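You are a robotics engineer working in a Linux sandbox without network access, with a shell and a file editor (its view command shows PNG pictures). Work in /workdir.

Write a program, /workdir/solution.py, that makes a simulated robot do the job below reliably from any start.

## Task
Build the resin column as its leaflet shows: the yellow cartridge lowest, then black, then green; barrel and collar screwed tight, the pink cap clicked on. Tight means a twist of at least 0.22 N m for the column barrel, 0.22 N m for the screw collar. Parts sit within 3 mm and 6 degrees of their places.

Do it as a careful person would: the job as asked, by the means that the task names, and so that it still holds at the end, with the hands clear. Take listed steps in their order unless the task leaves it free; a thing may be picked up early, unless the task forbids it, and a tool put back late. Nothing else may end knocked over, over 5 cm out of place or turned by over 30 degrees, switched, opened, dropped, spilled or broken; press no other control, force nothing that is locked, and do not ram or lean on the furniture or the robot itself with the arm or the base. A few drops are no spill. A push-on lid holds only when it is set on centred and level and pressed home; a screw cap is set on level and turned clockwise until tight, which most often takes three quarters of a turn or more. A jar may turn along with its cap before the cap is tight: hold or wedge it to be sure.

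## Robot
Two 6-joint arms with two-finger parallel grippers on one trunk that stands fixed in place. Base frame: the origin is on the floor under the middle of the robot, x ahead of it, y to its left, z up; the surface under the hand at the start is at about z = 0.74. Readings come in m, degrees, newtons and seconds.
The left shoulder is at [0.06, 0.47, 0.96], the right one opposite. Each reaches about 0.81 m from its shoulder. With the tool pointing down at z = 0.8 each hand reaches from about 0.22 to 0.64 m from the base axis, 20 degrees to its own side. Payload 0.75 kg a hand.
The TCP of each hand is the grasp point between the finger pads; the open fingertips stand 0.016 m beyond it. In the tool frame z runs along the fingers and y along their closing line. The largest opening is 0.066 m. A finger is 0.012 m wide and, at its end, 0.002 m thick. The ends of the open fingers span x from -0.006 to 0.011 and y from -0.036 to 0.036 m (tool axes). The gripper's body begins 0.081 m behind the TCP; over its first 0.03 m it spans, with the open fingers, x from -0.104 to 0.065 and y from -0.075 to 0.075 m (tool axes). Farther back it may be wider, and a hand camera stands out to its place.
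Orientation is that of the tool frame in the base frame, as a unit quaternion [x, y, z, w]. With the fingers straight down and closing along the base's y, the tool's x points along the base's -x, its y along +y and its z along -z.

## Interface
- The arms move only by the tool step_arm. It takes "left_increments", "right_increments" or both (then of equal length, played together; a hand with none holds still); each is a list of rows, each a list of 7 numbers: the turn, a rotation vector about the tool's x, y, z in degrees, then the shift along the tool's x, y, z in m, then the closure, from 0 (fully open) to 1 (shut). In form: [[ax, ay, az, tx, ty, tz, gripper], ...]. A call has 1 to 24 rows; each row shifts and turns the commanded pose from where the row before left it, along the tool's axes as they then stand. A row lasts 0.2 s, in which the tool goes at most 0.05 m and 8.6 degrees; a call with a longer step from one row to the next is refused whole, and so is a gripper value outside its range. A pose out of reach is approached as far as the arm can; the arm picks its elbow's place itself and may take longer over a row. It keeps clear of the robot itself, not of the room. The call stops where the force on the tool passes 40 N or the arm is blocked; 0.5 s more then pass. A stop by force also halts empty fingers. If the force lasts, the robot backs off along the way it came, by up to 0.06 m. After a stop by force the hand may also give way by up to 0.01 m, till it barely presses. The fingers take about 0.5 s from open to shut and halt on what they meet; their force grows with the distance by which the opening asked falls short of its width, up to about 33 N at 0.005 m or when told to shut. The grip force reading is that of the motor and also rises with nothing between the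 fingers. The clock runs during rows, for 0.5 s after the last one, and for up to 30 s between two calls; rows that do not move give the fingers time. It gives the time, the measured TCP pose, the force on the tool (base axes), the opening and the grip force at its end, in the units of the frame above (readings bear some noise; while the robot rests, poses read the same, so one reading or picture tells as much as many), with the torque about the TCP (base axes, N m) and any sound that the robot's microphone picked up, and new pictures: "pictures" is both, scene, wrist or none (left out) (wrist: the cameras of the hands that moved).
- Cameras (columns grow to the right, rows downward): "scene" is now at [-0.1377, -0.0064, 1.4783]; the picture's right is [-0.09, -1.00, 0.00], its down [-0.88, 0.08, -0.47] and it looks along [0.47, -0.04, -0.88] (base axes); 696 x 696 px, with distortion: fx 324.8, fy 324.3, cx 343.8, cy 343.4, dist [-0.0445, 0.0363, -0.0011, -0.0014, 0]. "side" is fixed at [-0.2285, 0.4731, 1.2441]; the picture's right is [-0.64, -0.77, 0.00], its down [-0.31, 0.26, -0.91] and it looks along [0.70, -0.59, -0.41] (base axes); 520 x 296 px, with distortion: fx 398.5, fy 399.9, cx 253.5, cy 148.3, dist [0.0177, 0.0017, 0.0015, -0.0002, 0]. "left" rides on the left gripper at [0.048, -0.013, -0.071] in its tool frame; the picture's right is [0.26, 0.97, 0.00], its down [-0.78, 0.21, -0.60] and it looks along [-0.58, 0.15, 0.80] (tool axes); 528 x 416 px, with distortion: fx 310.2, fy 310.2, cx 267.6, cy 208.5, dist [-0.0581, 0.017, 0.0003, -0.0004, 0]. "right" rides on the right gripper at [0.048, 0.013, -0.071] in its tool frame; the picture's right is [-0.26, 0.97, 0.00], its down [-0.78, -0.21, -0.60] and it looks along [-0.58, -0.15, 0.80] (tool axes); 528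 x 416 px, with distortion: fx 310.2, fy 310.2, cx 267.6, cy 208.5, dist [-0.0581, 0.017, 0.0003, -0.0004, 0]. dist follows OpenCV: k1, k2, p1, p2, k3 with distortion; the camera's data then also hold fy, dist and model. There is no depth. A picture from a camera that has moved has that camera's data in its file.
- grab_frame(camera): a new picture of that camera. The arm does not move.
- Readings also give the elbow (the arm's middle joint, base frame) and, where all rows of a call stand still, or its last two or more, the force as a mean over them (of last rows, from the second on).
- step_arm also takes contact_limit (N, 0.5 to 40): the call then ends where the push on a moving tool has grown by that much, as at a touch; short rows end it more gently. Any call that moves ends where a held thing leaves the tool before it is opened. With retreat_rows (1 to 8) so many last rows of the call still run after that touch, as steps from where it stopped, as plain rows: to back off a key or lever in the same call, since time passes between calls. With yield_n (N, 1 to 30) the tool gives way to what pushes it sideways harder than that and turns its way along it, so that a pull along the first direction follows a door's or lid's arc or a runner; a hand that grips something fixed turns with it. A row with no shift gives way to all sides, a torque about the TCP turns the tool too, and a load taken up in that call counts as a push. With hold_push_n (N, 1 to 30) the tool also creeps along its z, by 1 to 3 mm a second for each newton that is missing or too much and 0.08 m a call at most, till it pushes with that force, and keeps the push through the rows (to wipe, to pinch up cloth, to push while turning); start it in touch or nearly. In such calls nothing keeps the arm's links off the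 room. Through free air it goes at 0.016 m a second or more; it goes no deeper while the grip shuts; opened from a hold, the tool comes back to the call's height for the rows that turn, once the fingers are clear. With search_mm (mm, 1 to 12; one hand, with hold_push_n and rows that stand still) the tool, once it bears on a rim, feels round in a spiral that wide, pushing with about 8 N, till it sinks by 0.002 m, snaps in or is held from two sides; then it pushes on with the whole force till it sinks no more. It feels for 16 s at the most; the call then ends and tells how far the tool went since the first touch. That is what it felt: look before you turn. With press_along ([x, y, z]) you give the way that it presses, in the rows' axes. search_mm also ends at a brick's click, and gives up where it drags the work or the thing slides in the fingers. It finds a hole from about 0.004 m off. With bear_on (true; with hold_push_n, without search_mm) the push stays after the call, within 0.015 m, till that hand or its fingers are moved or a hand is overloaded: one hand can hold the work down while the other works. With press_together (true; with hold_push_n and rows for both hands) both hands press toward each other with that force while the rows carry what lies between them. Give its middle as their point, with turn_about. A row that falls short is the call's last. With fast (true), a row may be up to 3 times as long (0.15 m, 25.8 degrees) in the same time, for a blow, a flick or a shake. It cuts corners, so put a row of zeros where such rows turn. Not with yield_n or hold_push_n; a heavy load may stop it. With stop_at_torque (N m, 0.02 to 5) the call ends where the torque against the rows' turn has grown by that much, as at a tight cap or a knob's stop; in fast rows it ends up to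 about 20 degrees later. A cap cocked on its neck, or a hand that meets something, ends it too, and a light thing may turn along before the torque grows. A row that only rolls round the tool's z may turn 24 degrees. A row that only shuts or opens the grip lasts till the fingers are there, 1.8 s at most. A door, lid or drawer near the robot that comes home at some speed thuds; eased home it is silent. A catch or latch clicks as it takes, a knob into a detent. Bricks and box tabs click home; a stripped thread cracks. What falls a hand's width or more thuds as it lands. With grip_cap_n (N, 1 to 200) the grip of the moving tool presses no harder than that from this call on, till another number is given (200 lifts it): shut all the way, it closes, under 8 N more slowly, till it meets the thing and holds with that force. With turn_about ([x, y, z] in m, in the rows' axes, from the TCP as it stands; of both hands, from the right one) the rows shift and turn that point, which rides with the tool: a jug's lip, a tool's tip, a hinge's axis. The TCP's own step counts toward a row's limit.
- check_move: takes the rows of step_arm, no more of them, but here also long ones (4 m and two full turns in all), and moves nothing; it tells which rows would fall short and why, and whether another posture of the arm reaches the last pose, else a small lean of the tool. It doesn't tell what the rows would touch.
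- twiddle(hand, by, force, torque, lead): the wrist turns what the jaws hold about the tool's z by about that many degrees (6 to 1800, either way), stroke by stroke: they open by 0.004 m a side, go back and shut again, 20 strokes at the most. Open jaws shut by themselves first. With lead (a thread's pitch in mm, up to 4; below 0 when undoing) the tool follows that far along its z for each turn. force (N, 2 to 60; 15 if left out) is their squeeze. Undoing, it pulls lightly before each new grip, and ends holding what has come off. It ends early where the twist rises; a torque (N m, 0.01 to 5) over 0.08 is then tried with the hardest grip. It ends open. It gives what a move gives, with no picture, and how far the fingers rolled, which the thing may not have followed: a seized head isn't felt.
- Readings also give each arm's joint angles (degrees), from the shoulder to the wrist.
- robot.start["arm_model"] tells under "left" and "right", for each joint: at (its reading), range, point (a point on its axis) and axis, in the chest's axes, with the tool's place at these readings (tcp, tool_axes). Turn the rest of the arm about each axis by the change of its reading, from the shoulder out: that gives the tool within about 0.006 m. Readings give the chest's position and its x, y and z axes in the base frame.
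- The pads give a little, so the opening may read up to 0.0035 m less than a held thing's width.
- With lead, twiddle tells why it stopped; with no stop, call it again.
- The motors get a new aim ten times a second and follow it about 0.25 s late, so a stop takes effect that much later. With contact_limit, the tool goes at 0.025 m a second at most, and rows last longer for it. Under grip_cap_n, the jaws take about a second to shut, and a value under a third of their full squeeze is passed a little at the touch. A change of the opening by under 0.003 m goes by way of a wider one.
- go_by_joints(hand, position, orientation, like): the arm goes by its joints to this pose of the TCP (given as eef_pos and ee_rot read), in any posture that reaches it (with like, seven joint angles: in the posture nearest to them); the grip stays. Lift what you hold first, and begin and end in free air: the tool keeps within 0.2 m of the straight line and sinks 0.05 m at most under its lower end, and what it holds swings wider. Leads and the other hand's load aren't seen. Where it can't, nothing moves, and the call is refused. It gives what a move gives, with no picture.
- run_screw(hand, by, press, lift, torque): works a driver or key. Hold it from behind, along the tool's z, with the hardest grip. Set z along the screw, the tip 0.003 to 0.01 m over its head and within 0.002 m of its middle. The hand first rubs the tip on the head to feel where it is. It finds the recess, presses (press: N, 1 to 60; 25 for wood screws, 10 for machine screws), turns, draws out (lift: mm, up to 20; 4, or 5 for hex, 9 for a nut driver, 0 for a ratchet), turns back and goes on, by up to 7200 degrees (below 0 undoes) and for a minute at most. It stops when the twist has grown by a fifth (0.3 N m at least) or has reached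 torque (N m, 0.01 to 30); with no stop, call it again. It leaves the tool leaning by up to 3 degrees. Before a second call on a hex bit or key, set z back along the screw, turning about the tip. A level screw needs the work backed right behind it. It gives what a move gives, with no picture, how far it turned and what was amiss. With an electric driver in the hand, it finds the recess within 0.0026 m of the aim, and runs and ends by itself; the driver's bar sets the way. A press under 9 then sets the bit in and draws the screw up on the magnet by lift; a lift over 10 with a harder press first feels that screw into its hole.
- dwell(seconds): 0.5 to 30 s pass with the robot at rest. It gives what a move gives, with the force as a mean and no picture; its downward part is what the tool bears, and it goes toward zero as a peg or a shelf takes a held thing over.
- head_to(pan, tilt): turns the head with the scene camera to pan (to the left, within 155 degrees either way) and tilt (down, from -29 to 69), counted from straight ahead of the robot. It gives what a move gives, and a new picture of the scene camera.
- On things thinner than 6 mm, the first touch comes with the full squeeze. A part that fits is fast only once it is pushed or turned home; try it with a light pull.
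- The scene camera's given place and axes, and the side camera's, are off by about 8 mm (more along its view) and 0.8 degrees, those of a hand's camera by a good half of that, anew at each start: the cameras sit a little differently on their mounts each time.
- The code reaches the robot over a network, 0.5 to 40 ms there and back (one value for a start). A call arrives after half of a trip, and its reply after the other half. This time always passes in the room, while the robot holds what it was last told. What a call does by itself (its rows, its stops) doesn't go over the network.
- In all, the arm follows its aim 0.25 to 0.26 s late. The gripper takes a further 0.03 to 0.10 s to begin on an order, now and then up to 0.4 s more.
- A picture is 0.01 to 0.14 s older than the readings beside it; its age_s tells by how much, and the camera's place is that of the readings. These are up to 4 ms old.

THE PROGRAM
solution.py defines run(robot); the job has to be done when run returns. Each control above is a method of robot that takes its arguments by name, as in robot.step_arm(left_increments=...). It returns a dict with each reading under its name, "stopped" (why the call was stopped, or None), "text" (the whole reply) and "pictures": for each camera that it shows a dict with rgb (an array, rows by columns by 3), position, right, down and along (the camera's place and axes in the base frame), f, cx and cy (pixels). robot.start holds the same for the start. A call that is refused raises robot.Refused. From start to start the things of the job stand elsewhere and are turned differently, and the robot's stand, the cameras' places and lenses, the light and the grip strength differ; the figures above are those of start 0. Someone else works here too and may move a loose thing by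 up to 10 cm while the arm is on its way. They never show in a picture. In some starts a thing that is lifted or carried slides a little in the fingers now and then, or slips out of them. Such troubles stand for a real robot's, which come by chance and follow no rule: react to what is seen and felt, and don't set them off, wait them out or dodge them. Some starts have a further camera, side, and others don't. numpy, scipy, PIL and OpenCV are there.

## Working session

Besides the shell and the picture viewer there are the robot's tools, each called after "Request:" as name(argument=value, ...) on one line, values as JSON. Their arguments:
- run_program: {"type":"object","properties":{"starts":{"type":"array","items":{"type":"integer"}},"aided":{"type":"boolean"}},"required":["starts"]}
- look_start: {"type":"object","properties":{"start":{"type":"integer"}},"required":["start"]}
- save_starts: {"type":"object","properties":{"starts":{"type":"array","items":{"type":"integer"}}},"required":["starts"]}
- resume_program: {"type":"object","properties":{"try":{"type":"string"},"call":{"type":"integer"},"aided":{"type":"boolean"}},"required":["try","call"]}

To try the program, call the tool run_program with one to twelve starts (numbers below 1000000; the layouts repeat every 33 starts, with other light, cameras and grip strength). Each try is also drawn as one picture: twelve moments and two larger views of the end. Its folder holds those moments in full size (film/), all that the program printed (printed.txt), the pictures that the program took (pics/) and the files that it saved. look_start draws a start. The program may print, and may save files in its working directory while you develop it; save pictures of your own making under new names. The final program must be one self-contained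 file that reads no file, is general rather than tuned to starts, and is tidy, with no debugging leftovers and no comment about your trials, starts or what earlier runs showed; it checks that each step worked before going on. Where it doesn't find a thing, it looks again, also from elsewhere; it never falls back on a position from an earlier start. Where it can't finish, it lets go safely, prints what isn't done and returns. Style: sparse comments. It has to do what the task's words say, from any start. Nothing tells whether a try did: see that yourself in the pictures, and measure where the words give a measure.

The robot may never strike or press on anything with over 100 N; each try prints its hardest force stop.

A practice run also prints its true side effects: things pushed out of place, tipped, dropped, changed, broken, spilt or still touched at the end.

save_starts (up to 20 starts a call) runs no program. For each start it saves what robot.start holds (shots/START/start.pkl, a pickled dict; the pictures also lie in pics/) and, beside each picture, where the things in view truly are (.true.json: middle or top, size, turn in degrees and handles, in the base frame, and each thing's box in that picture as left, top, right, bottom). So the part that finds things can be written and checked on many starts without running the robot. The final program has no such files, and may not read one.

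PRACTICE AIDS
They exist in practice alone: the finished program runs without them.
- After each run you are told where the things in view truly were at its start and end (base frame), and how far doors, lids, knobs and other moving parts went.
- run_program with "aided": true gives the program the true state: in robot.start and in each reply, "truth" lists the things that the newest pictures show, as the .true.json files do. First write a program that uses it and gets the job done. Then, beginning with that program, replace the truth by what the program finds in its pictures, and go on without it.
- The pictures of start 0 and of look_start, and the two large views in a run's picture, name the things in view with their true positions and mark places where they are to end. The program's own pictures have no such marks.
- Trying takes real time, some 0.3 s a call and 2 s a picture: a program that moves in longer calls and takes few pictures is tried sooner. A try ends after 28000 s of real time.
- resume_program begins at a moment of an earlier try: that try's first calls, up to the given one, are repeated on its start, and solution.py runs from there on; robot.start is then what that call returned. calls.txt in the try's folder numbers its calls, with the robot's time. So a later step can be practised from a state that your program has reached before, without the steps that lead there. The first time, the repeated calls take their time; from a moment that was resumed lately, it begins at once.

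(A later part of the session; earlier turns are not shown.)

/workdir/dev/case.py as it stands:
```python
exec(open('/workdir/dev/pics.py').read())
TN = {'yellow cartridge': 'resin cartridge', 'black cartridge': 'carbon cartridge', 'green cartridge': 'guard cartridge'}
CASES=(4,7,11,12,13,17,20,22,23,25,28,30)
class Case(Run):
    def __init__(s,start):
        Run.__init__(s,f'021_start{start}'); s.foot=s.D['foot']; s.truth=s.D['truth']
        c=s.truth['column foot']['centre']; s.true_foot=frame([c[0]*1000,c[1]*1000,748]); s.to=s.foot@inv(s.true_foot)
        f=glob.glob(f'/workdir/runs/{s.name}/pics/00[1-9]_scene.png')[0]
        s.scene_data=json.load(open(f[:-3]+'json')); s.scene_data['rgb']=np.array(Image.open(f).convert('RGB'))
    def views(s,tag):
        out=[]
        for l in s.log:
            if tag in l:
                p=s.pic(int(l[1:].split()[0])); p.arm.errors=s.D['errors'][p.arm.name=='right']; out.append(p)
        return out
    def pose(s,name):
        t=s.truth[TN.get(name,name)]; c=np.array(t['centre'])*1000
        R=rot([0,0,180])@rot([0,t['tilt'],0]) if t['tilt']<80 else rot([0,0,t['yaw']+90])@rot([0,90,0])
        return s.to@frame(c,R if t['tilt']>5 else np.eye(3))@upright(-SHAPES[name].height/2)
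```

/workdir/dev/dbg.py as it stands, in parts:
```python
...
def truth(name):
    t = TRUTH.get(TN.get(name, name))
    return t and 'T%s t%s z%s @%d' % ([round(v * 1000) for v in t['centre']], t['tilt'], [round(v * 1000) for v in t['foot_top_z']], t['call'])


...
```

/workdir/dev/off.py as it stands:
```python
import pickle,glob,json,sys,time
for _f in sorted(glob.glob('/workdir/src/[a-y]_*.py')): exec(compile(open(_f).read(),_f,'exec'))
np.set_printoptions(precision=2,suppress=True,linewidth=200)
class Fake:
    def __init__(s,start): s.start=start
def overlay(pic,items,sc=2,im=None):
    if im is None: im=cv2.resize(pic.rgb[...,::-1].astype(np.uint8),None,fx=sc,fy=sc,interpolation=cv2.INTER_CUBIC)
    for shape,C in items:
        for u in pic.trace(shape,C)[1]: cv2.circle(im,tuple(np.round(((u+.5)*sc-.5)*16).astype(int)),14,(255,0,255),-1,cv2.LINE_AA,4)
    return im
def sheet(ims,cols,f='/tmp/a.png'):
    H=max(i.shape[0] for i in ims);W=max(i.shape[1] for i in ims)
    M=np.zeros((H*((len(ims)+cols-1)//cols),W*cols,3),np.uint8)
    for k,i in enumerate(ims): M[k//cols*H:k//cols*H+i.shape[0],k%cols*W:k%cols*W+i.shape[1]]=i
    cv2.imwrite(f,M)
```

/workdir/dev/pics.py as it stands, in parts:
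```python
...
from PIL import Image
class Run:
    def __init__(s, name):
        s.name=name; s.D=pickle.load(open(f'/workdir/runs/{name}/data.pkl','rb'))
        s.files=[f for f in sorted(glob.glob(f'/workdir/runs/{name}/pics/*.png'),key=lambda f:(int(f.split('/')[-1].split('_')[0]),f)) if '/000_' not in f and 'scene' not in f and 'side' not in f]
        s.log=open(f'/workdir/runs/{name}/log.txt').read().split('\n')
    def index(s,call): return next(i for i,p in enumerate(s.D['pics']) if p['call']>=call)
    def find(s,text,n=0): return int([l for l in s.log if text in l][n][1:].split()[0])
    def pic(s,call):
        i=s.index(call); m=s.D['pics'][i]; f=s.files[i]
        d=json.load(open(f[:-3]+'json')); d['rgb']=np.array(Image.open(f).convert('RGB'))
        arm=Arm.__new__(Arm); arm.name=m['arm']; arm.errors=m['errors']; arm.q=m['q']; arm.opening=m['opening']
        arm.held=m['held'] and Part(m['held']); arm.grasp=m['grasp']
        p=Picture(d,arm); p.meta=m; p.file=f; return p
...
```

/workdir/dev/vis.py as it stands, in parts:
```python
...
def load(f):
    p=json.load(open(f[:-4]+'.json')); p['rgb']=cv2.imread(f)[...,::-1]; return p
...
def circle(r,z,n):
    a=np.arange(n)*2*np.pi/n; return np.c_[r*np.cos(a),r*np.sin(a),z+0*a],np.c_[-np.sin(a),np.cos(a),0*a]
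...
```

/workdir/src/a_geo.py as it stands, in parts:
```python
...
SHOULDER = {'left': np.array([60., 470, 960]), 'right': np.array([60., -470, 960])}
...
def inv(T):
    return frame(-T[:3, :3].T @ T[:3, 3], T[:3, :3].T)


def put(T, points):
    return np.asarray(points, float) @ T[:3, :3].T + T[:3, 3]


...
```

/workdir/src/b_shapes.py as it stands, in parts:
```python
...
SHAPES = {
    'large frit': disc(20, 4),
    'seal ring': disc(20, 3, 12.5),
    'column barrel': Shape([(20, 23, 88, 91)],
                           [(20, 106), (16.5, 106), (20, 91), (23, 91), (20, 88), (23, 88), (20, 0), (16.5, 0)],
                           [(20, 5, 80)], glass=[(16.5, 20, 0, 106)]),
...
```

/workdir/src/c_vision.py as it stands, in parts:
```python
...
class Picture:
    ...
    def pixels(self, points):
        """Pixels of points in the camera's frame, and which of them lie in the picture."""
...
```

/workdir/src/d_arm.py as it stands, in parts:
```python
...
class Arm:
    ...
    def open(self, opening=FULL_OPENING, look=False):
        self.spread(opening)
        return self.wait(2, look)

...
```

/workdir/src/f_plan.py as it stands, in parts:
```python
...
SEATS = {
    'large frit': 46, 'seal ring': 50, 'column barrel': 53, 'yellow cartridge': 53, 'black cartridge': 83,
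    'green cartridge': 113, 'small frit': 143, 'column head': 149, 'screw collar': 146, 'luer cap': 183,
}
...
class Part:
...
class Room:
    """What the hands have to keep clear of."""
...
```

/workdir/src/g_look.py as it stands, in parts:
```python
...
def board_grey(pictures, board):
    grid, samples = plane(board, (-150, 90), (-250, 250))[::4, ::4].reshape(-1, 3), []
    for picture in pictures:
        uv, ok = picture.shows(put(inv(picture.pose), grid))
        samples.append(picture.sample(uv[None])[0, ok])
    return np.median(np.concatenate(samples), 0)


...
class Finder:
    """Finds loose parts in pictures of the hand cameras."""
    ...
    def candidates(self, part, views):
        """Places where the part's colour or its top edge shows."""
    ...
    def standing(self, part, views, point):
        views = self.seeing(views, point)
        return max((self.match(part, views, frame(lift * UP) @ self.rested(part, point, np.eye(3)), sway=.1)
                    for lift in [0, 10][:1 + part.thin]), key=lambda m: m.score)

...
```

Request:
run_program(starts=[4,7,11,12,13,17,20,22,23,25,28,30], aided=true)

```text
start 4: the program ran to its end; ended at 131 s after 44 calls; force stops 0; side effects: none; picture: runs/022_start4/film.png
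truly, at the start (base frame, m): large frit middle [0.37, 0.085, 0.76], turned -90.0 degrees; seal ring middle [0.37, -0.145, 0.76], turned -90.0 degrees; resin cartridge middle [0.292, -0.139, 0.759], turned -163.0 degrees; carbon cartridge middle [0.272, 0.054, 0.756], turned 91.0 degrees; guard cartridge middle [0.546, -0.124, 0.763], turned -118.0 degrees; small frit middle [0.37, 0.169, 0.761], turned -90.0 degrees; column head middle [0.375, 0.006, 0.769], turned 91.0 degrees; column barrel middle [0.562, 0.091, 0.801], turned 90.0 degrees; screw collar middle [0.353, -0.217, 0.758], turned 52.0 degrees; luer cap middle [0.286, -0.214, 0.748], turned 25.0 degrees; folded scrub top middle [0.459, -0.474, 0.769], turned -89.0 degrees; folded scrub top middle [0.476, -0.469, 0.749], turned -91.0 degrees; column foot middle [0.47, -0.03, 0.777], turned -90.0 degrees; column kit board middle [0.44, -0.03, 0.749], turned -90.0 degrees; resin column leaflet middle [0.708, -0.025, 0.873], turned -91.0 degrees
truly, at the end (base frame, m): large frit middle [0.37, 0.085, 0.76], turned -90.0 degrees; seal ring middle [0.37, -0.145, 0.76], turned -90.0 degrees; resin cartridge middle [0.292, -0.139, 0.759], turned -163.0 degrees; carbon cartridge middle [0.272, 0.054, 0.756], turned 91.0 degrees; guard cartridge middle [0.546, -0.124, 0.763], turned -118.0 degrees; small frit middle [0.37, 0.169, 0.761], turned -90.0 degrees; column head middle [0.375, 0.006, 0.769], turned 91.0 degrees; column barrel middle [0.562, 0.091, 0.801], turned 90.0 degrees; screw collar middle [0.353, -0.217, 0.758], turned 52.0 degrees; luer cap middle [0.286, -0.214, 0.748], turned 25.0 degrees; column kit board middle [0.44, -0.03, 0.749], turned -90.0 degrees; column foot middle [0.47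, -0.03, 0.777], turned -90.0 degrees; folded scrub top middle [0.459, -0.474, 0.769], turned -89.0 degrees; folded scrub top middle [0.476, -0.469, 0.749], turned -91.0 degrees; blue scrub top middle [0.47, 0.435, 0.758]; resin column leaflet middle [0.708, -0.025, 0.873], turned -91.0 degrees

start 7: the program ran to its end; ended at 111 s after 38 calls; force stops 0; side effects: none; picture: runs/022_start7/film.png
truly, at the start (base frame, m): large frit middle [0.37, 0.185, 0.761], turned -90.0 degrees; seal ring middle [0.37, -0.045, 0.76], turned -90.0 degrees; resin cartridge middle [0.393, -0.102, 0.763], turned -96.0 degrees; carbon cartridge middle [0.288, 0.149, 0.755], turned -177.0 degrees; guard cartridge middle [0.286, 0.07, 0.755], turned -43.0 degrees; small frit middle [0.37, 0.27, 0.761], turned -90.0 degrees; column head middle [0.287, 0.207, 0.761], turned 116.0 degrees; column barrel middle [0.445, 0.229, 0.802], turned -180.0 degrees; screw collar middle [0.301, -0.127, 0.757], turned -130.0 degrees; luer cap middle [0.553, 0.111, 0.757], turned 29.0 degrees; column foot middle [0.47, 0.07, 0.778], turned -90.0 degrees; column kit board middle [0.44, 0.07, 0.75], turned -90.0 degrees
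truly, at the end (base frame, m): large frit middle [0.37, 0.185, 0.761], turned -90.0 degrees; seal ring middle [0.37, -0.045, 0.76], turned -90.0 degrees; resin cartridge middle [0.393, -0.102, 0.763], turned -96.0 degrees; carbon cartridge middle [0.288, 0.149, 0.755], turned -177.0 degrees; guard cartridge middle [0.286, 0.07, 0.755], turned -43.0 degrees; small frit middle [0.37, 0.27, 0.761], turned -90.0 degrees; column head middle [0.287, 0.207, 0.761], turned 116.0 degrees; column barrel middle [0.445, 0.229, 0.802], turned -180.0 degrees; screw collar middle [0.301, -0.127, 0.757], turned -130.0 degrees; luer cap middle [0.553, 0.111, 0.757], turned 29.0 degrees; column kit board middle [0.44, 0.07, 0.75], turned -90.0 degrees; column foot middle [0.47, 0.07, 0.778], turned -90.0 degrees; folded scrub top middle [0.459, -0.374, 0.769], turned -89.0 degrees; folded scrub top middle [0.476, -0.369, 0.749], turned -91.0 degrees; blue scrub top middle [0.47, 0.535, 0.758]

start 11: the program ran to its end; ended at 109 s after 37 calls; force stops 0; side effects: none; picture: runs/022_start11/film.png
truly, at the start (base frame, m): large frit middle [0.42, 0.135, 0.761], turned -90.0 degrees; seal ring middle [0.42, -0.095, 0.76], turned -90.0 degrees; resin cartridge middle [0.367, -0.04, 0.763], turned -57.0 degrees; carbon cartridge middle [0.586, 0.134, 0.764], turned 116.0 degrees; guard cartridge middle [0.367, -0.188, 0.763], turned -56.0 degrees; small frit middle [0.42, 0.219, 0.761], turned -90.0 degrees; column head middle [0.56, -0.083, 0.769], turned 46.0 degrees; column barrel middle [0.499, 0.12, 0.802], turned 12.0 degrees; screw collar middle [0.464, -0.206, 0.758], turned -7.0 degrees; luer cap middle [0.343, 0.059, 0.746], turned -38.0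 degrees; column kit board middle [0.49, 0.02, 0.75], turned -90.0 degrees; column foot middle [0.52, 0.02, 0.778], turned -90.0 degrees; folded scrub top middle [0.509, -0.424, 0.769], turned -89.0 degrees
truly, at the end (base frame, m): large frit middle [0.42, 0.135, 0.761], turned -90.0 degrees; seal ring middle [0.42, -0.095, 0.76], turned -90.0 degrees; resin cartridge middle [0.367, -0.04, 0.763], turned -57.0 degrees; carbon cartridge middle [0.586, 0.134, 0.764], turned 116.0 degrees; guard cartridge middle [0.367, -0.188, 0.763], turned -56.0 degrees; small frit middle [0.42, 0.219, 0.761], turned -90.0 degrees; column head middle [0.56, -0.083, 0.769], turned 46.0 degrees; column barrel middle [0.499, 0.12, 0.802], turned 12.0 degrees; screw collar middle [0.464, -0.206, 0.758], turned -7.0 degrees; luer cap middle [0.343, 0.059, 0.746], turned -38.0 degrees; column kit board middle [0.49, 0.02, 0.75], turned -90.0 degrees; column foot middle [0.52, 0.02, 0.778], turned -90.0 degrees; folded scrub top middle [0.509, -0.424, 0.769], turned -89.0 degrees; folded scrub top middle [0.526, -0.419, 0.749], turned -91.0 degrees; resin column leaflet middle [0.777, 0.048, 0.873], turned -93.0 degrees

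start 12: the program ran to its end; ended at 109 s after 37 calls; force stops 0; side effects: none; picture: runs/022_start12/film.png
truly, at the start (base frame, m): large frit middle [0.37, 0.235, 0.761], turned -90.0 degrees; seal ring middle [0.37, 0.005, 0.76], turned -90.0 degrees; resin cartridge middle [0.514, -0.073, 0.763], turned -4.0 degrees; carbon cartridge middle [0.559, 0.123, 0.763], turned -180.0 degrees; guard cartridge middle [0.507, 0.208, 0.763], turned 1.0 degrees; small frit middle [0.37, 0.32, 0.761], turned -90.0 degrees; column head middle [0.291, 0.305, 0.765], turned -126.0 degrees; column barrel middle [0.543, 0.261, 0.802], turned 88.0 degrees; screw collar middle [0.314, 0.149, 0.758], turned 80.0 degrees; luer cap middle [0.48, -0.005, 0.756], turned 62.0 degrees; column kit board middle [0.44, 0.12, 0.749], turned -90.0 degrees; column foot middle [0.47, 0.12, 0.777], turned -90.0 degrees; blue scrub top middle [0.47, 0.585, 0.758]; folded scrub top middle [0.459, -0.324, 0.769], turned -89.0 degrees; folded scrub top middle [0.476, -0.319, 0.749], turned -91.0 degrees
truly, at the end (base frame, m): large frit middle [0.37, 0.235, 0.761], turned -90.0 degrees; seal ring middle [0.37, 0.005, 0.76], turned -90.0 degrees; resin cartridge middle [0.514, -0.073, 0.763], turned -4.0 degrees; carbon cartridge middle [0.559, 0.123, 0.763], turned -180.0 degrees; guard cartridge middle [0.507, 0.208, 0.763], turned 1.0 degrees; small frit middle [0.37, 0.32, 0.761], turned -90.0 degrees; column head middle [0.291, 0.305, 0.765], turned -126.0 degrees; column barrel middle [0.543, 0.261, 0.802], turned 88.0 degrees; screw collar middle [0.314, 0.149, 0.758], turned 80.0 degrees; luer cap middle [0.48, -0.005, 0.756], turned 62.0 degrees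; column kit board middle [0.44, 0.12, 0.749], turned -90.0 degrees; column foot middle [0.47, 0.12, 0.777], turned -90.0 degrees; folded scrub top middle [0.459, -0.324, 0.769], turned -89.0 degrees; folded scrub top middle [0.476, -0.319, 0.749], turned -91.0 degrees; blue scrub top middle [0.47, 0.585, 0.758]

start 13: the program ran to its end; ended at 114 s after 38 calls; force stops 0; side effects: none; picture: runs/022_start13/film.png
truly, at the start (base frame, m): large frit middle [0.37, 0.185, 0.76], turned -90.0 degrees; seal ring middle [0.37, -0.045, 0.76], turned -90.0 degrees; resin cartridge middle [0.363, 0.11, 0.763], turned -133.0 degrees; carbon cartridge middle [0.437, -0.1, 0.763], turned 45.0 degrees; guard cartridge middle [0.51, -0.036, 0.763], turned 24.0 degrees; small frit middle [0.37, 0.269, 0.76], turned -90.0 degrees; column head middle [0.344, 0.026, 0.769], turned -72.0 degrees; column barrel middle [0.512, 0.187, 0.801], turned -71.0 degrees; screw collar middle [0.521, -0.148, 0.758], turned 105.0 degrees; luer cap middle [0.284, -0.154, 0.746], turned -79.0 degrees; column foot middle [0.47, 0.07, 0.777], turned -90.0 degrees; column kit board middle [0.44, 0.07, 0.749], turned -90.0 degrees
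truly, at the end (base frame, m): large frit middle [0.37, 0.185, 0.76], turned -90.0 degrees; seal ring middle [0.37, -0.045, 0.76], turned -90.0 degrees; resin cartridge middle [0.363, 0.11, 0.763], turned -133.0 degrees; carbon cartridge middle [0.437, -0.1, 0.763], turned 45.0 degrees; guard cartridge middle [0.51, -0.036, 0.763], turned 24.0 degrees; small frit middle [0.37, 0.269, 0.76], turned -90.0 degrees; column head middle [0.344, 0.026, 0.769], turned -72.0 degrees; column barrel middle [0.512, 0.187, 0.801], turned -71.0 degrees; screw collar middle [0.521, -0.148, 0.758], turned 105.0 degrees; luer cap middle [0.284, -0.154, 0.746], turned -79.0 degrees; folded scrub top middle [0.459, -0.374, 0.769], turned -89.0 degrees; folded scrub top middle [0.476, -0.369, 0.749], turned -91.0 degrees; column kit board middle [0.44, 0.07, 0.749], turned -90.0 degrees; column foot middle [0.47, 0.07, 0.777], turned -90.0 degrees; blue scrub top middle [0.47, 0.535, 0.758]

start 17: the program ran to its end; ended at 111 s after 37 calls; force stops 0; side effects: none; picture: runs/022_start17/film.png
truly, at the start (base frame, m): large frit middle [0.37, 0.284, 0.761], turned -90.0 degrees; seal ring middle [0.37, 0.055, 0.76], turned -90.0 degrees; resin cartridge middle [0.337, 0.14, 0.763], turned -166.0 degrees; carbon cartridge middle [0.28, 0.27, 0.756], turned 90.0 degrees; guard cartridge middle [0.488, 0.066, 0.763], turned -136.0 degrees; small frit middle [0.37, 0.369, 0.761], turned -90.0 degrees; column head middle [0.504, 0.353, 0.77], turned 7.0 degrees; column barrel middle [0.536, 0.269, 0.802], turned -76.0 degrees; screw collar middle [0.351, -0.047, 0.758], turned -34.0 degrees; luer cap middle [0.548, 0.068, 0.756], turned -128.0 degrees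; column kit board middle [0.44, 0.17, 0.749], turned -90.0 degrees; column foot middle [0.47, 0.17, 0.777], turned -90.0 degrees; folded scrub top middle [0.459, -0.274, 0.769], turned -89.0 degrees; folded scrub top middle [0.476, -0.269, 0.749], turned -91.0 degrees
truly, at the end (base frame, m): large frit middle [0.37, 0.284, 0.761], turned -90.0 degrees; seal ring middle [0.37, 0.055, 0.76], turned -90.0 degrees; resin cartridge middle [0.337, 0.14, 0.764], turned -166.0 degrees; carbon cartridge middle [0.28, 0.27, 0.756], turned 90.0 degrees; guard cartridge middle [0.488, 0.066, 0.763], turned -136.0 degrees; small frit middle [0.37, 0.369, 0.761], turned -90.0 degrees; column head middle [0.504, 0.353, 0.77], turned 7.0 degrees; column barrel middle [0.536, 0.269, 0.802], turned -76.0 degrees; screw collar middle [0.351, -0.047, 0.758], turned -34.0 degrees; column kit board middle [0.44, 0.17, 0.75], turned -90.0 degrees; column foot middle [0.47, 0.17, 0.778], turned -90.0 degrees; folded scrub top middle [0.459, -0.274, 0.769], turned -89.0 degrees; folded scrub top middle [0.476, -0.269, 0.749], turned -91.0 degrees; blue scrub top middle [0.471, 0.635, 0.758]

start 20: the program ran to its end; ended at 107 s after 37 calls; force stops 0; side effects: none; picture: runs/022_start20/film.png
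truly, at the start (base frame, m): large frit middle [0.37, 0.085, 0.76], turned -90.0 degrees; seal ring middle [0.37, -0.145, 0.76], turned -90.0 degrees; resin cartridge middle [0.511, -0.168, 0.763], turned -130.0 degrees; carbon cartridge middle [0.507, 0.097, 0.764], turned -153.0 degrees; guard cartridge middle [0.336, -0.073, 0.763], turned -84.0 degrees; small frit middle [0.37, 0.17, 0.761], turned -90.0 degrees; column head middle [0.288, 0.134, 0.761], turned -106.0 degrees; column barrel middle [0.334, 0.014, 0.801], turned 33.0 degrees; screw collar middle [0.415, -0.228, 0.758], turned -69.0 degrees; luer cap middle [0.597, -0.008, 0.746], turned -90.0 degrees; folded scrub top middle [0.459, -0.474, 0.769], turned -89.0 degrees; folded scrub top middle [0.476, -0.469, 0.749], turned -91.0 degrees; column foot middle [0.47, -0.03, 0.777], turned -90.0 degrees; column kit board middle [0.44, -0.03, 0.749], turned -90.0 degrees; resin column leaflet middle [0.721, -0.026, 0.873], turned -89.0 degrees
truly, at the end (base frame, m): large frit middle [0.37, 0.085, 0.76], turned -90.0 degrees; seal ring middle [0.37, -0.145, 0.76], turned -90.0 degrees; resin cartridge middle [0.511, -0.168, 0.763], turned -130.0 degrees; carbon cartridge middle [0.507, 0.097, 0.764], turned -153.0 degrees; guard cartridge middle [0.336, -0.073, 0.763], turned -84.0 degrees; small frit middle [0.37, 0.17, 0.761], turned -90.0 degrees; column head middle [0.288, 0.134, 0.761], turned -106.0 degrees; column barrel middle [0.334, 0.014, 0.801], turned 33.0 degrees; screw collar middle [0.415, -0.228, 0.758], turned -69.0 degrees; luer cap middle [0.597, -0.008, 0.746], turned -90.0 degrees; column kit board middle [0.44, -0.03, 0.749], turned -90.0 degrees; column foot middle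 [0.47, -0.03, 0.777], turned -90.0 degrees; folded scrub top middle [0.459, -0.474, 0.769], turned -89.0 degrees; folded scrub top middle [0.476, -0.469, 0.749], turned -91.0 degrees; resin column leaflet middle [0.721, -0.026, 0.873], turned -89.0 degrees

start 22: the program ran to its end; ended at 113 s after 38 calls; force stops 0; side effects: none; picture: runs/022_start22/film.png
truly, at the start (base frame, m): large frit middle [0.37, 0.184, 0.761], turned -90.0 degrees; seal ring middle [0.37, -0.045, 0.76], turned -90.0 degrees; resin cartridge middle [0.311, -0.046, 0.763], turned 87.0 degrees; carbon cartridge middle [0.36, 0.069, 0.763], turned -101.0 degrees; guard cartridge middle [0.273, -0.163, 0.756], turned -87.0 degrees; small frit middle [0.37, 0.269, 0.761], turned -90.0 degrees; column head middle [0.37, 0.123, 0.769], turned 95.0 degrees; column barrel middle [0.536, 0.171, 0.802], turned -61.0 degrees; screw collar middle [0.428, -0.15, 0.758], turned 166.0 degrees; luer cap middle [0.319, 0.106, 0.756], turned 47.0 degrees; column foot middle [0.47, 0.07, 0.777], turned -90.0 degrees; column kit board middle [0.44, 0.07, 0.749], turned -90.0 degrees; resin column leaflet middle [0.711, 0.064, 0.873], turned -95.0 degrees; folded scrub top middle [0.459, -0.374, 0.769], turned -89.0 degrees; folded scrub top middle [0.476, -0.369, 0.749], turned -91.0 degrees
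truly, at the end (base frame, m): large frit middle [0.37, 0.184, 0.761], turned -90.0 degrees; seal ring middle [0.37, -0.045, 0.76], turned -90.0 degrees; resin cartridge middle [0.311, -0.046, 0.763], turned 87.0 degrees; carbon cartridge middle [0.36, 0.069, 0.763], turned -101.0 degrees; guard cartridge middle [0.273, -0.163, 0.756], turned -87.0 degrees; small frit middle [0.37, 0.269, 0.761], turned -90.0 degrees; column head middle [0.37, 0.123, 0.769], turned 95.0 degrees; column barrel middle [0.536, 0.171, 0.802], turned -61.0 degrees; screw collar middle [0.428, -0.15, 0.758], turned 166.0 degrees; luer cap middle [0.319, 0.106, 0.756], turned 47.0 degrees; folded scrub top middle [0.459, -0.374, 0.769], turned -89.0 degrees; folded scrub top middle [0.476, -0.369, 0.749], turned -91.0 degrees; column kit board middle [0.44, 0.07, 0.749], turned -90.0 degrees; column foot middle [0.47, 0.07, 0.777], turned -90.0 degrees; blue scrub top middle [0.47, 0.535, 0.758]

start 23: the program ran to its end; ended at 120 s after 40 calls; force stops 0; side effects: none; picture: runs/022_start23/film.png
truly, at the start (base frame, m): large frit middle [0.42, 0.235, 0.76], turned -90.0 degrees; seal ring middle [0.42, 0.005, 0.76], turned -90.0 degrees; resin cartridge middle [0.427, 0.091, 0.763], turned -94.0 degrees; carbon cartridge middle [0.325, 0.22, 0.756], turned -86.0 degrees; guard cartridge middle [0.615, 0.232, 0.763], turned -80.0 degrees; small frit middle [0.42, 0.32, 0.76], turned -90.0 degrees; column head middle [0.342, 0.308, 0.765], turned 120.0 degrees; column barrel middle [0.602, 0.012, 0.801], turned 28.0 degrees; screw collar middle [0.521, -0.038, 0.758], turned 88.0 degrees; luer cap middle [0.465, -0.045, 0.756], turned 31.0 degrees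; column kit board middle [0.49, 0.12, 0.749], turned -90.0 degrees; column foot middle [0.52, 0.12, 0.777], turned -90.0 degrees; blue scrub top middle [0.52, 0.585, 0.758]; folded scrub top middle [0.509, -0.324, 0.769], turned -89.0 degrees; folded scrub top middle [0.526, -0.319, 0.749], turned -91.0 degrees; resin column leaflet middle [0.782, 0.117, 0.873], turned -94.0 degrees
truly, at the end (base frame, m): large frit middle [0.42, 0.235, 0.76], turned -90.0 degrees; seal ring middle [0.42, 0.005, 0.76], turned -90.0 degrees; resin cartridge middle [0.427, 0.091, 0.763], turned -94.0 degrees; carbon cartridge middle [0.325, 0.22, 0.756], turned -86.0 degrees; guard cartridge middle [0.615, 0.232, 0.763], turned -80.0 degrees; small frit middle [0.42, 0.32, 0.76], turned -90.0 degrees; column head middle [0.342, 0.308, 0.765], turned 120.0 degrees; column barrel middle [0.602, 0.012, 0.801], turned 28.0 degrees; screw collar middle [0.521, -0.038, 0.758], turned 88.0 degrees; luer cap middle [0.465, -0.045, 0.756], turned 31.0 degrees; column kit board middle [0.49, 0.12, 0.749], turned -90.0 degrees; column foot middle [0.52, 0.12, 0.777], turned -90.0 degrees; folded scrub top middle [0.509, -0.324, 0.769], turned -89.0 degrees; folded scrub top middle [0.526, -0.319, 0.749], turned -91.0 degrees; blue scrub top middle [0.52, 0.585, 0.758]

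start 25: the program ran to its end; ended at 109 s after 37 calls; force stops 0; side effects: none; picture: runs/022_start25/film.png
truly, at the start (base frame, m): large frit middle [0.42, 0.185, 0.76], turned -90.0 degrees; seal ring middle [0.42, -0.045, 0.76], turned -90.0 degrees; resin cartridge middle [0.586, -0.11, 0.763], turned -95.0 degrees; carbon cartridge middle [0.316, 0.152, 0.755], turned -88.0 degrees; guard cartridge middle [0.338, -0.06, 0.755], turned 61.0 degrees; small frit middle [0.42, 0.27, 0.761], turned -90.0 degrees; column head middle [0.371, 0.242, 0.77], turned 91.0 degrees; column barrel middle [0.575, 0.237, 0.802], turned 21.0 degrees; screw collar middle [0.339, 0.055, 0.755], turned -69.0 degrees; luer cap middle [0.413, -0.173, 0.756], turned 98.0 degrees; column foot middle [0.52, 0.07, 0.777], turned -90.0 degrees; column kit board middle [0.49, 0.07, 0.749], turned -90.0 degrees
truly, at the end (base frame, m): large frit middle [0.42, 0.185, 0.76], turned -90.0 degrees; seal ring middle [0.42, -0.045, 0.76], turned -90.0 degrees; resin cartridge middle [0.586, -0.11, 0.763], turned -95.0 degrees; carbon cartridge middle [0.316, 0.152, 0.755], turned -88.0 degrees; guard cartridge middle [0.338, -0.06, 0.755], turned 61.0 degrees; small frit middle [0.42, 0.27, 0.761], turned -90.0 degrees; column head middle [0.371, 0.242, 0.77], turned 91.0 degrees; column barrel middle [0.575, 0.237, 0.802], turned 21.0 degrees; screw collar middle [0.339, 0.055, 0.755], turned -69.0 degrees; luer cap middle [0.413, -0.173, 0.756], turned 98.0 degrees; column kit board middle [0.49, 0.07, 0.749], turned -90.0 degrees; column foot middle [0.52, 0.07, 0.777], turned -90.0 degrees; folded scrub top middle [0.509, -0.374, 0.769], turned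 -89.0 degrees; folded scrub top middle [0.526, -0.369, 0.749], turned -91.0 degrees; resin column leaflet middle [0.776, 0.079, 0.873], turned -88.0 degrees

start 28: the program ran to its end; ended at 124 s after 41 calls; force stops 0; side effects: none; picture: runs/022_start28/film.png
truly, at the start (base frame, m): large frit middle [0.42, 0.134, 0.76], turned -90.0 degrees; seal ring middle [0.42, -0.095, 0.76], turned -90.0 degrees; resin cartridge middle [0.39, 0.068, 0.763], turned -169.0 degrees; carbon cartridge middle [0.404, -0.043, 0.763], turned 1.0 degrees; guard cartridge middle [0.321, -0.054, 0.755], turned -133.0 degrees; small frit middle [0.42, 0.219, 0.76], turned -90.0 degrees; column head middle [0.342, 0.208, 0.765], turned 136.0 degrees; column barrel middle [0.591, 0.133, 0.801], turned 69.0 degrees; screw collar middle [0.531, -0.18, 0.758], turned -114.0 degrees; luer cap middle [0.638, -0.151, 0.746], turned 89.0 degrees; column foot middle [0.52, 0.02, 0.777], turned -90.0 degrees; column kit board middle [0.49, 0.02, 0.749], turned -90.0 degrees; blue scrub top middle [0.521, 0.485, 0.758]
truly, at the end (base frame, m): large frit middle [0.42, 0.134, 0.76], turned -90.0 degrees; seal ring middle [0.42, -0.095, 0.76], turned -90.0 degrees; resin cartridge middle [0.39, 0.068, 0.763], turned -169.0 degrees; carbon cartridge middle [0.404, -0.043, 0.763], turned 1.0 degrees; guard cartridge middle [0.321, -0.054, 0.755], turned -133.0 degrees; small frit middle [0.42, 0.219, 0.76], turned -90.0 degrees; column head middle [0.342, 0.208, 0.765], turned 136.0 degrees; column barrel middle [0.591, 0.133, 0.801], turned 69.0 degrees; screw collar middle [0.531, -0.18, 0.758], turned -114.0 degrees; luer cap middle [0.638, -0.151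, 0.746], turned 89.0 degrees; column foot middle [0.52, 0.02, 0.777], turned -90.0 degrees; column kit board middle [0.49, 0.02, 0.749], turned -90.0 degrees; resin column leaflet middle [0.771, 0.032, 0.873], turned -86.0 degrees; folded scrub top middle [0.526, -0.419, 0.749], turned -91.0 degrees; folded scrub top middle [0.509, -0.424, 0.769], turned -89.0 degrees; blue scrub top middle [0.521, 0.485, 0.758]

start 30: the program ran to its end; ended at 122 s after 40 calls; force stops 0; side effects: none; picture: runs/022_start30/film.png
truly, at the start (base frame, m): large frit middle [0.37, 0.285, 0.76], turned -90.0 degrees; seal ring middle [0.37, 0.055, 0.76], turned -90.0 degrees; resin cartridge middle [0.44, 0.07, 0.763], turned -122.0 degrees; carbon cartridge middle [0.352, -0.032, 0.763], turned -101.0 degrees; guard cartridge middle [0.276, 0.133, 0.756], turned 82.0 degrees; small frit middle [0.37, 0.37, 0.761], turned -90.0 degrees; column head middle [0.291, 0.187, 0.765], turned 144.0 degrees; column barrel middle [0.459, 0.315, 0.802], turned -161.0 degrees; screw collar middle [0.537, 0.032, 0.758], turned 51.0 degrees; luer cap middle [0.284, 0.049, 0.748], turned 17.0 degrees; column foot middle [0.47, 0.17, 0.777], turned -90.0 degrees; column kit board middle [0.44, 0.17, 0.749], turned -90.0 degrees; folded scrub top middle [0.459, -0.274, 0.769], turned -89.0 degrees; folded scrub top middle [0.476, -0.269, 0.749], turned -91.0 degrees; resin column leaflet middle [0.716, 0.172, 0.873], turned -88.0 degrees
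truly, at the end (base frame, m): large frit middle [0.37, 0.285, 0.76], turned -90.0 degrees; seal ring middle [0.37, 0.055, 0.76], turned -90.0 degrees; resin cartridge middle [0.44, 0.07, 0.763], turned -122.0 degrees; carbon cartridge middle [0.352, -0.032, 0.763], turned -101.0 degrees; guard cartridge middle [0.276, 0.133, 0.756], turned 82.0 degrees; small frit middle [0.37, 0.37, 0.761], turned -90.0 degrees; column head middle [0.291, 0.187, 0.765], turned 144.0 degrees; column barrel middle [0.459, 0.315, 0.802], turned -161.0 degrees; screw collar middle [0.537, 0.032, 0.758], turned 51.0 degrees; luer cap middle [0.284, 0.049, 0.748], turned 17.0 degrees; column kit board middle [0.44, 0.17, 0.749], turned -90.0 degrees; column foot middle [0.47, 0.17, 0.777], turned -90.0 degrees; folded scrub top middle [0.459, -0.274, 0.769], turned -89.0 degrees; folded scrub top middle [0.476, -0.269, 0.749], turned -91.0 degrees; resin column leaflet middle [0.716, 0.172, 0.873], turned -88.0 degrees
```

```bash
cd /workdir && mkdir -p data && cp -r runs/022_* data/ && rm -rf data/*/film && du -sh data && sed -i "s#/workdir/runs/{name}#{folder(name)}#g; s#^class Run:#import os\ndef folder(name): return '/workdir/data/'+name if os.path.exists('/workdir/data/'+name) else '/workdir/runs/'+name\nclass Run:#" dev/pics.py && sed -i "s#021_start#022_start#; s#/workdir/runs/{s.name}#{folder(s.name)}#" dev/case.py && grep -h "scene" data/*/log.txt; grep -c "calib True" data/*/log.txt; cat > /tmp/v.py <<'E'
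exec(open('/workdir/dev/case.py').read())
import pickle
print(pickle.load(open('/workdir/runs/021_start11/data.pkl','rb'))['truth']['luer cap'])
c=Case(11); print(c.truth['luer cap'])
E
python /tmp/v.py; cat runs/021_start11/calls.txt | tail -12 | cut -c1-150; cat runs/021_start11/printed.txt
```

```text
121M	data
[5 8] scene 0.89 [12.69 -2.62 -0.21  0.   -0.01 -0.17]
[5 8] scene 0.93 [ 1.25 -8.07  0.12 -0.   -0.   -0.22]
[5 8] scene 0.94 [-11.85  19.74  -0.28  -0.     0.     0.08]
[5 8] scene 0.86 [-19.51  -4.42  -0.46  -0.    -0.    -1.89]
[5 8] scene 0.87 [21.68 16.6   0.14  0.01 -0.01 -0.4 ]
[5 8] scene 0.88 [-18.67  -3.07  -0.79  -0.01   0.    -0.8 ]
[5 8] scene 0.84 [  1.69 -10.07  -0.59  -0.01  -0.01  -0.69]
[5 8] scene 0.84 [-7.09 10.75 -0.69 -0.    0.    0.75]
[5 8] scene 0.81 [ 2.03  1.36 -0.41  0.01 -0.    0.23]
[5 8] scene 0.95 [14.82 -8.68 -0.06  0.   -0.01 -0.82]
[5 7] scene 0.87 [-3.1   1.24 -0.25  0.01 -0.   -0.28]
[5 8] scene 0.9 [22.19 -5.68  0.28  0.   -0.01  0.66]
data/022_start11/log.txt:14
data/022_start12/log.txt:14
data/022_start13/log.txt:14
data/022_start17/log.txt:14
data/022_start20/log.txt:14
data/022_start22/log.txt:14
data/022_start23/log.txt:14
data/022_start25/log.txt:14
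data/022_start28/log.txt:14
data/022_start30/log.txt:14
data/022_start4/log.txt:14
data/022_start7/log.txt:14
{'name': 'luer cap', 'centre': [0.343, 0.059, 0.746], 'size': [0.013, 0.013, 0.016], 'yaw': -38.0, 'tilt': 90, 'foot_top_z': [0.737, 0.756], 'call': 34}
{'name': 'luer cap', 'centre': [0.343, 0.059, 0.746], 'size': [0.013, 0.013, 0.016], 'yaw': -38.0, 'tilt': 90, 'foot_top_z': [0.737, 0.756], 'call': 34}
26 73.9 s step_arm
27 74.6 s step_arm
28 79.3 s step_arm
29 82.6 s step_arm
30 88.4 s step_arm
31 89.2 s step_arm
32 93.9 s step_arm
33 96.2 s step_arm
34 98.8 s step_arm
35 103.4 s step_arm
36 106.7 s step_arm
37 110.2 s step_arm
```

```bash
cd /workdir && cat > /tmp/v.py <<'E'
exec(open('/workdir/dev/case.py').read())
ims=[]
c=Case(11)
for p in c.views('survey')[-3:]+c.views('close'):
    im=p.rgb[...,::-1].astype(np.uint8).copy()
    uv,ok=p.pixels(put(inv(p.pose),put(c.pose('luer cap'),[0,0,8])))
    cv2.circle(im,tuple(uv.astype(int)),25,(0,255,0),1); ims.append(im)
sheet(ims,3)
E
python /tmp/v.py
```

```text
(no output)
```

View /tmp/a.png

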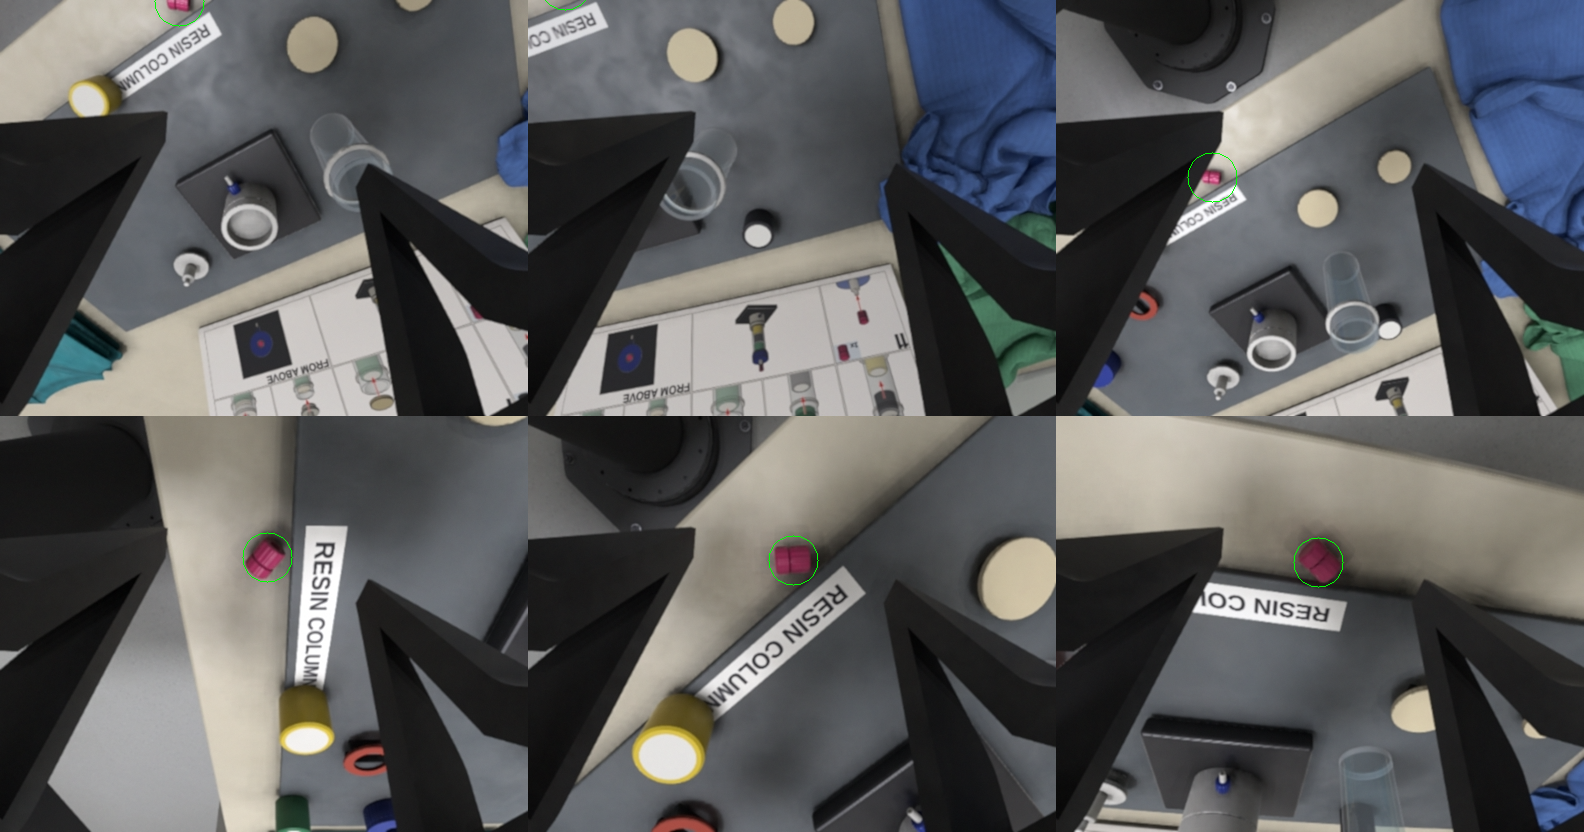

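```bash
cd /workdir && cat >> dev/case.py <<'E'
def setup(st):
    c=Case(st); V=c.views('calib')[0::7]+c.views('survey')
    for name in SHOULDER:
        g=board_grey([p for p in V if p.arm.name==name],c.foot); setattr(c,name,g)
    return c,V
_views=Case.views
def _v(s,tag):
    out=_views(s,tag)
    for p in out: p.mount=p.arm.mount; p.arm.grey=getattr(s,p.arm.name,None)
    return out
Case.views=_v
def setup(st):
    c=Case(st); V=c.views('survey')
    for name in SHOULDER: setattr(c,name,board_grey([p for p in V if p.arm.name==name],c.foot))
    return c,c.views('calib')[0::7]+c.views('survey')
def centre(name,T): return put(T,[0,0,SHAPES[name].height/2])
E
cat > /tmp/v.py <<'E'
exec(open('/workdir/dev/case.py').read())
for st in map(int,sys.argv[1:]):
    c,V=setup(st); parts=[Part(n) for n in SEATS]; room=Room(parts,c.foot); F=Finder(room)
    for p in parts:
        t=time.time(); C=F.candidates(p,V); t1=time.time()-t; true=centre(p.name,c.pose(p.name))
        out=[]
        for group in C:
            for s in group:
                m=F.standing(p,V,s); out.append('%3.0f>%3.0f:%.2f'%(np.linalg.norm((s-true)[:2]),np.linalg.norm(centre(p.name,m.pose)-true),m.score))
            out.append('|')
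        print(st,'%-16s t%2d'%(p.name,c.truth[TN.get(p.name,p.name)]['tilt']),*out,'%.1f %.1f'%(t1,time.time()-t-t1))
E
(python /tmp/v.py 4 7 11 > /tmp/o1 2>&1 &  python /tmp/v.py 12 20 28 > /tmp/o2 2>&1; wait); cat /tmp/o1 /tmp/o2
```

```text
4 large frit       t 0   0>  1:0.75  85> 89:0.37 254>259:0.11 |   0>  1:0.75 230>230:0.00  78> 79:0.00 | 0.8 0.3
4 seal ring        t 0   0>  2:0.74  22> 27:0.04  23> 25:0.04 |   0>  2:0.74 230>230:0.00 153>151:0.00 | 0.7 0.4
4 column barrel    t 0 304>303:0.16 205>206:0.11 111>113:0.19 | 384>383:0.05  11>  5:0.43 230>229:0.07 | 0.6 0.3
4 yellow cartridge t21   7>  6:0.08  14> 11:0.11  21> 22:0.04 | 253>253:0.00   7>  6:0.23 316>318:0.00 | 0.5 0.1
4 black cartridge  t90 367>366:0.03 429>423:0.00 407>405:0.01 | 326>326:0.00 194>194:0.01 148>151:0.01 | 0.6 0.2
4 green cartridge  t 0   9>  1:0.56 390>397:0.03 412>406:0.03 |   1>  1:0.57 261>259:0.01 342>343:0.00 | 0.5 0.2
4 small frit       t 0  84> 82:0.27   1>  1:0.84 307>307:0.13 | 317>317:0.00   1>  1:0.84 164>162:0.00 | 0.9 0.3
4 column head      t 0 312>312:0.39   3>  1:0.66 334>336:0.32 |  79> 79:0.04 151>151:0.10   1>  1:0.66 | 0.8 0.3
4 screw collar     t 0   2>  2:0.66 484>487:0.19 502>504:0.17 |   1>  2:0.66 228>226:0.00  76> 78:0.00 | 0.7 0.2
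4 luer cap         t 0   1>  6:0.52  91> 93:0.03 113>113:0.02 | 239>240:0.02  67> 67:0.01 560>558:0.00 | 0.6 0.1
7 large frit       t 0   2>  2:0.72  90> 90:0.36 232>231:0.12 |   2>  2:0.72 230>230:0.00 286>287:0.03 | 0.9 0.3
7 seal ring        t 0   0>  1:0.70  20> 23:0.05  22> 25:0.04 | 232>230:0.00   0>  1:0.70  59> 61:0.00 | 0.8 0.4
7 column barrel    t 0 198>196:0.20 196>196:0.19 208>210:0.21 |   1>  0:0.65 381>381:0.12 113>112:0.08 | 0.6 0.3
7 yellow cartridge t 0   5>  2:0.44  19> 14:0.00  25> 28:0.00 |   2>  2:0.60 203>203:0.01 273>273:0.02 | 0.5 0.2
7 black cartridge  t 0  86> 86:0.01  79> 79:0.02 169>169:0.00 | 270>271:0.01  79> 79:0.03   1>  1:0.36 | 0.5 0.2
7 green cartridge  t 0 440>441:0.01 464>459:0.03   3>  1:0.36 | 201>202:0.01   1>  1:0.46  80> 80:0.02 | 0.5 0.2
7 small frit       t 0  82> 83:0.28   3>  1:0.73 227>225:0.10 | 312>310:0.00  85> 83:0.28   3>  1:0.73 | 0.7 0.4
7 column head      t 0 356>357:0.34 351>354:0.34 351>349:0.33 |  86> 86:0.06 265>265:0.03 324>325:0.17 | 0.8 0.3
7 screw collar     t18   2>  8:0.48 514>514:0.19 526>530:0.27 | 309>309:0.00   6>  5:0.54 108>108:0.00 | 0.7 0.2
7 luer cap         t 0   3>  1:0.57 258>257:0.02 240>240:0.01 | 146>147:0.01   1>  1:0.58 128>129:0.01 | 0.7 0.2
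11 large frit       t 0   0>  2:0.81  88> 89:0.32  20> 16:0.28 |   0>  2:0.81 262>260:0.00 230>230:0.01 | 0.9 0.3
11 seal ring        t 0   0>  2:0.77  20> 26:0.03  23> 24:0.03 | 230>230:0.00 143>140:0.00   0>  2:0.77 | 0.8 0.4
11 column barrel    t 0 317>319:0.20 228>231:0.22 207>209:0.20 |   2>  2:0.69 319>322:0.05 265>266:0.04 | 0.6 0.3
11 yellow cartridge t 0   0>  1:0.58  20> 25:0.00  20> 22:0.01 | 280>281:0.00   2>  1:0.59  75> 75:0.00 | 0.5 0.2
11 black cartridge  t 0  11>  2:0.45  17> 21:0.00 201>201:0.00 |   1>  3:0.52 281>280:0.00 288>288:0.00 | 0.6 0.2
11 green cartridge  t 0 576>577:0.01 603>602:0.03 620>620:0.02 | 390>390:0.02 148>148:0.00 102>102:0.00 | 0.5 0.2
11 small frit       t 0  82> 80:0.31   1>  3:0.80 263>272:0.14 | 312>311:0.00   1>  3:0.80  84> 82:0.27 | 0.8 0.3
11 column head      t 0 141>140:0.33 128>132:0.07 128>133:0.04 | 259>259:0.05   2>  1:0.66 143>142:0.04 | 0.8 0.3
11 screw collar     t 0   2>  3:0.67 498>501:0.20 504>507:0.23 |   2>  3:0.67 121>124:0.00 334>333:0.00 | 0.7 0.2
11 luer cap         t90   2>  3:0.49 186>187:0.01 155>157:0.03 | 259>260:0.02 295>291:0.00 375>372:0.00 | 0.7 0.2
12 large frit       t 0   2>  1:0.67  88> 90:0.38  18> 11:0.22 | 230>230:0.00   2>  1:0.67  88> 90:0.37 | 0.8 0.3
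12 seal ring        t 0   0>  1:0.76  22> 28:0.04  23> 25:0.02 |   0>  1:0.76 232>230:0.00 318>319:0.00 | 0.7 0.4
12 column barrel    t 0 139>140:0.15 354>349:0.13 252>252:0.10 |   2>  1:0.50  71> 72:0.06 213>212:0.06 | 0.5 0.3
12 yellow cartridge t 0   9>  2:0.64  24> 25:0.00  16> 13:0.03 | 281>280:0.00   2>  2:0.64 201>200:0.01 | 0.5 0.2
12 black cartridge  t 0  12>  1:0.66 359>360:0.01 400>400:0.00 |  99> 99:0.00 201>203:0.00   1>  1:0.65 | 0.5 0.2
12 green cartridge  t 0   9>  2:0.47 273>274:0.01  21> 27:0.01 |   1>  1:0.50 281>282:0.00 101>100:0.02 | 0.5 0.2
12 small frit       t 0  83> 82:0.27   2>  1:0.70 100> 92:0.24 | 318>319:0.00   2>  1:0.70  85> 83:0.28 | 0.9 0.3
12 column head      t26   5>  3:0.47 207>207:0.33 363>363:0.15 | 106>105:0.05 310>310:0.01  83> 81:0.07 | 0.9 0.2
12 screw collar     t 0   4>  1:0.72 327>325:0.18 345>350:0.25 |   2>  1:0.72 155>156:0.00  94> 94:0.00 | 0.6 0.2
12 luer cap         t 0   0>  2:0.64  90> 93:0.02 123>121:0.02 |   3>  2:0.64 228>227:0.01 450>449:0.00 | 0.5 0.2
20 large frit       t 0   0>  1:0.53  85> 86:0.30 259>258:0.18 | 230>229:0.00   0>  1:0.53  90> 90:0.32 | 0.9 0.3
20 seal ring        t 0   0>  3:0.49  20> 20:0.03  22> 24:0.04 |   0>  3:0.49 230>230:0.00 141>144:0.00 | 0.8 0.4
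20 column barrel    t 0 377>379:0.17 313>317:0.21 337>341:0.22 |   4>  2:0.49 174>174:0.06 242>244:0.07 | 0.7 0.3
20 yellow cartridge t 0   8>  2:0.40  20> 23:0.01  26> 29:0.00 | 266>266:0.00   1>  1:0.43 200>202:0.00 | 0.6 0.3
20 black cartridge  t 0  10>  2:0.55 368>371:0.01 298>300:0.00 |   1>  2:0.57 265>264:0.00 241>242:0.01 | 0.5 0.2
20 green cartridge  t 0 439>439:0.02 462>458:0.04 478>479:0.02 | 242>242:0.02 198>199:0.00   1>  3:0.37 | 0.5 0.2
20 small frit       t 0  85> 84:0.25   4>  1:0.64 308>308:0.15 | 315>315:0.00   0>  2:0.66  85> 84:0.25 | 0.8 0.3
20 column head      t 0 351>351:0.39 351>353:0.34 379>383:0.34 |  96> 96:0.09 288>289:0.08  94> 94:0.01 | 0.8 0.2
20 screw collar     t 0   3>  2:0.51 473>478:0.22  17> 18:0.10 |   3>  2:0.51 319>319:0.00 100>101:0.00 | 0.6 0.2
20 luer cap         t90   1>  3:0.44 250>250:0.03 280>280:0.03 | 287>287:0.00 159>160:0.01 263>263:0.01 | 0.8 0.2
28 large frit       t 0   1>  1:0.54  86> 89:0.36 241>239:0.09 |   1>  1:0.54 232>230:0.00 177>176:0.00 | 0.9 0.3
28 seal ring        t 0   0>  1:0.64  23> 26:0.03  23> 25:0.04 | 230>229:0.00   2>  1:0.64  55> 55:0.00 | 0.8 0.4
28 column barrel    t 0 143>144:0.23 168>169:0.24 198>202:0.25 |   4>  2:0.55 331>329:0.04 230>231:0.16 | 0.6 0.3
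28 yellow cartridge t 0   0>  1:0.44  21> 22:0.01  20> 20:0.01 |   0>  1:0.44 114>113:0.01 144>143:0.02 | 0.5 0.2
28 black cartridge  t 0 157>160:0.01  58> 59:0.00 116>118:0.01 | 111>112:0.01   2>  2:0.50  85> 86:0.03 | 0.5 0.2
28 green cartridge  t 0 511>518:0.03 527>523:0.03   2>  2:0.26 | 140>140:0.00  84> 84:0.01   4>  3:0.30 | 0.5 0.2
28 small frit       t 0  84> 84:0.25   2>  3:0.59 279>278:0.08 | 316>319:0.00   2>  3:0.59  84> 84:0.25 | 0.9 0.3
28 column head      t47 383>386:0.30 374>373:0.18 392>394:0.28 | 107>108:0.04 315>314:0.05 261>259:0.26 | 0.8 0.3
28 screw collar     t 0   3>  2:0.61 455>458:0.21  17> 17:0.10 |   3>  2:0.61 329>329:0.00 140>142:0.00 | 0.7 0.2
28 luer cap         t90   2>  3:0.57  18> 22:0.19 210>210:0.03 | 422>422:0.00 108>112:0.00   3>  3:0.57 | 0.7 0.2
```

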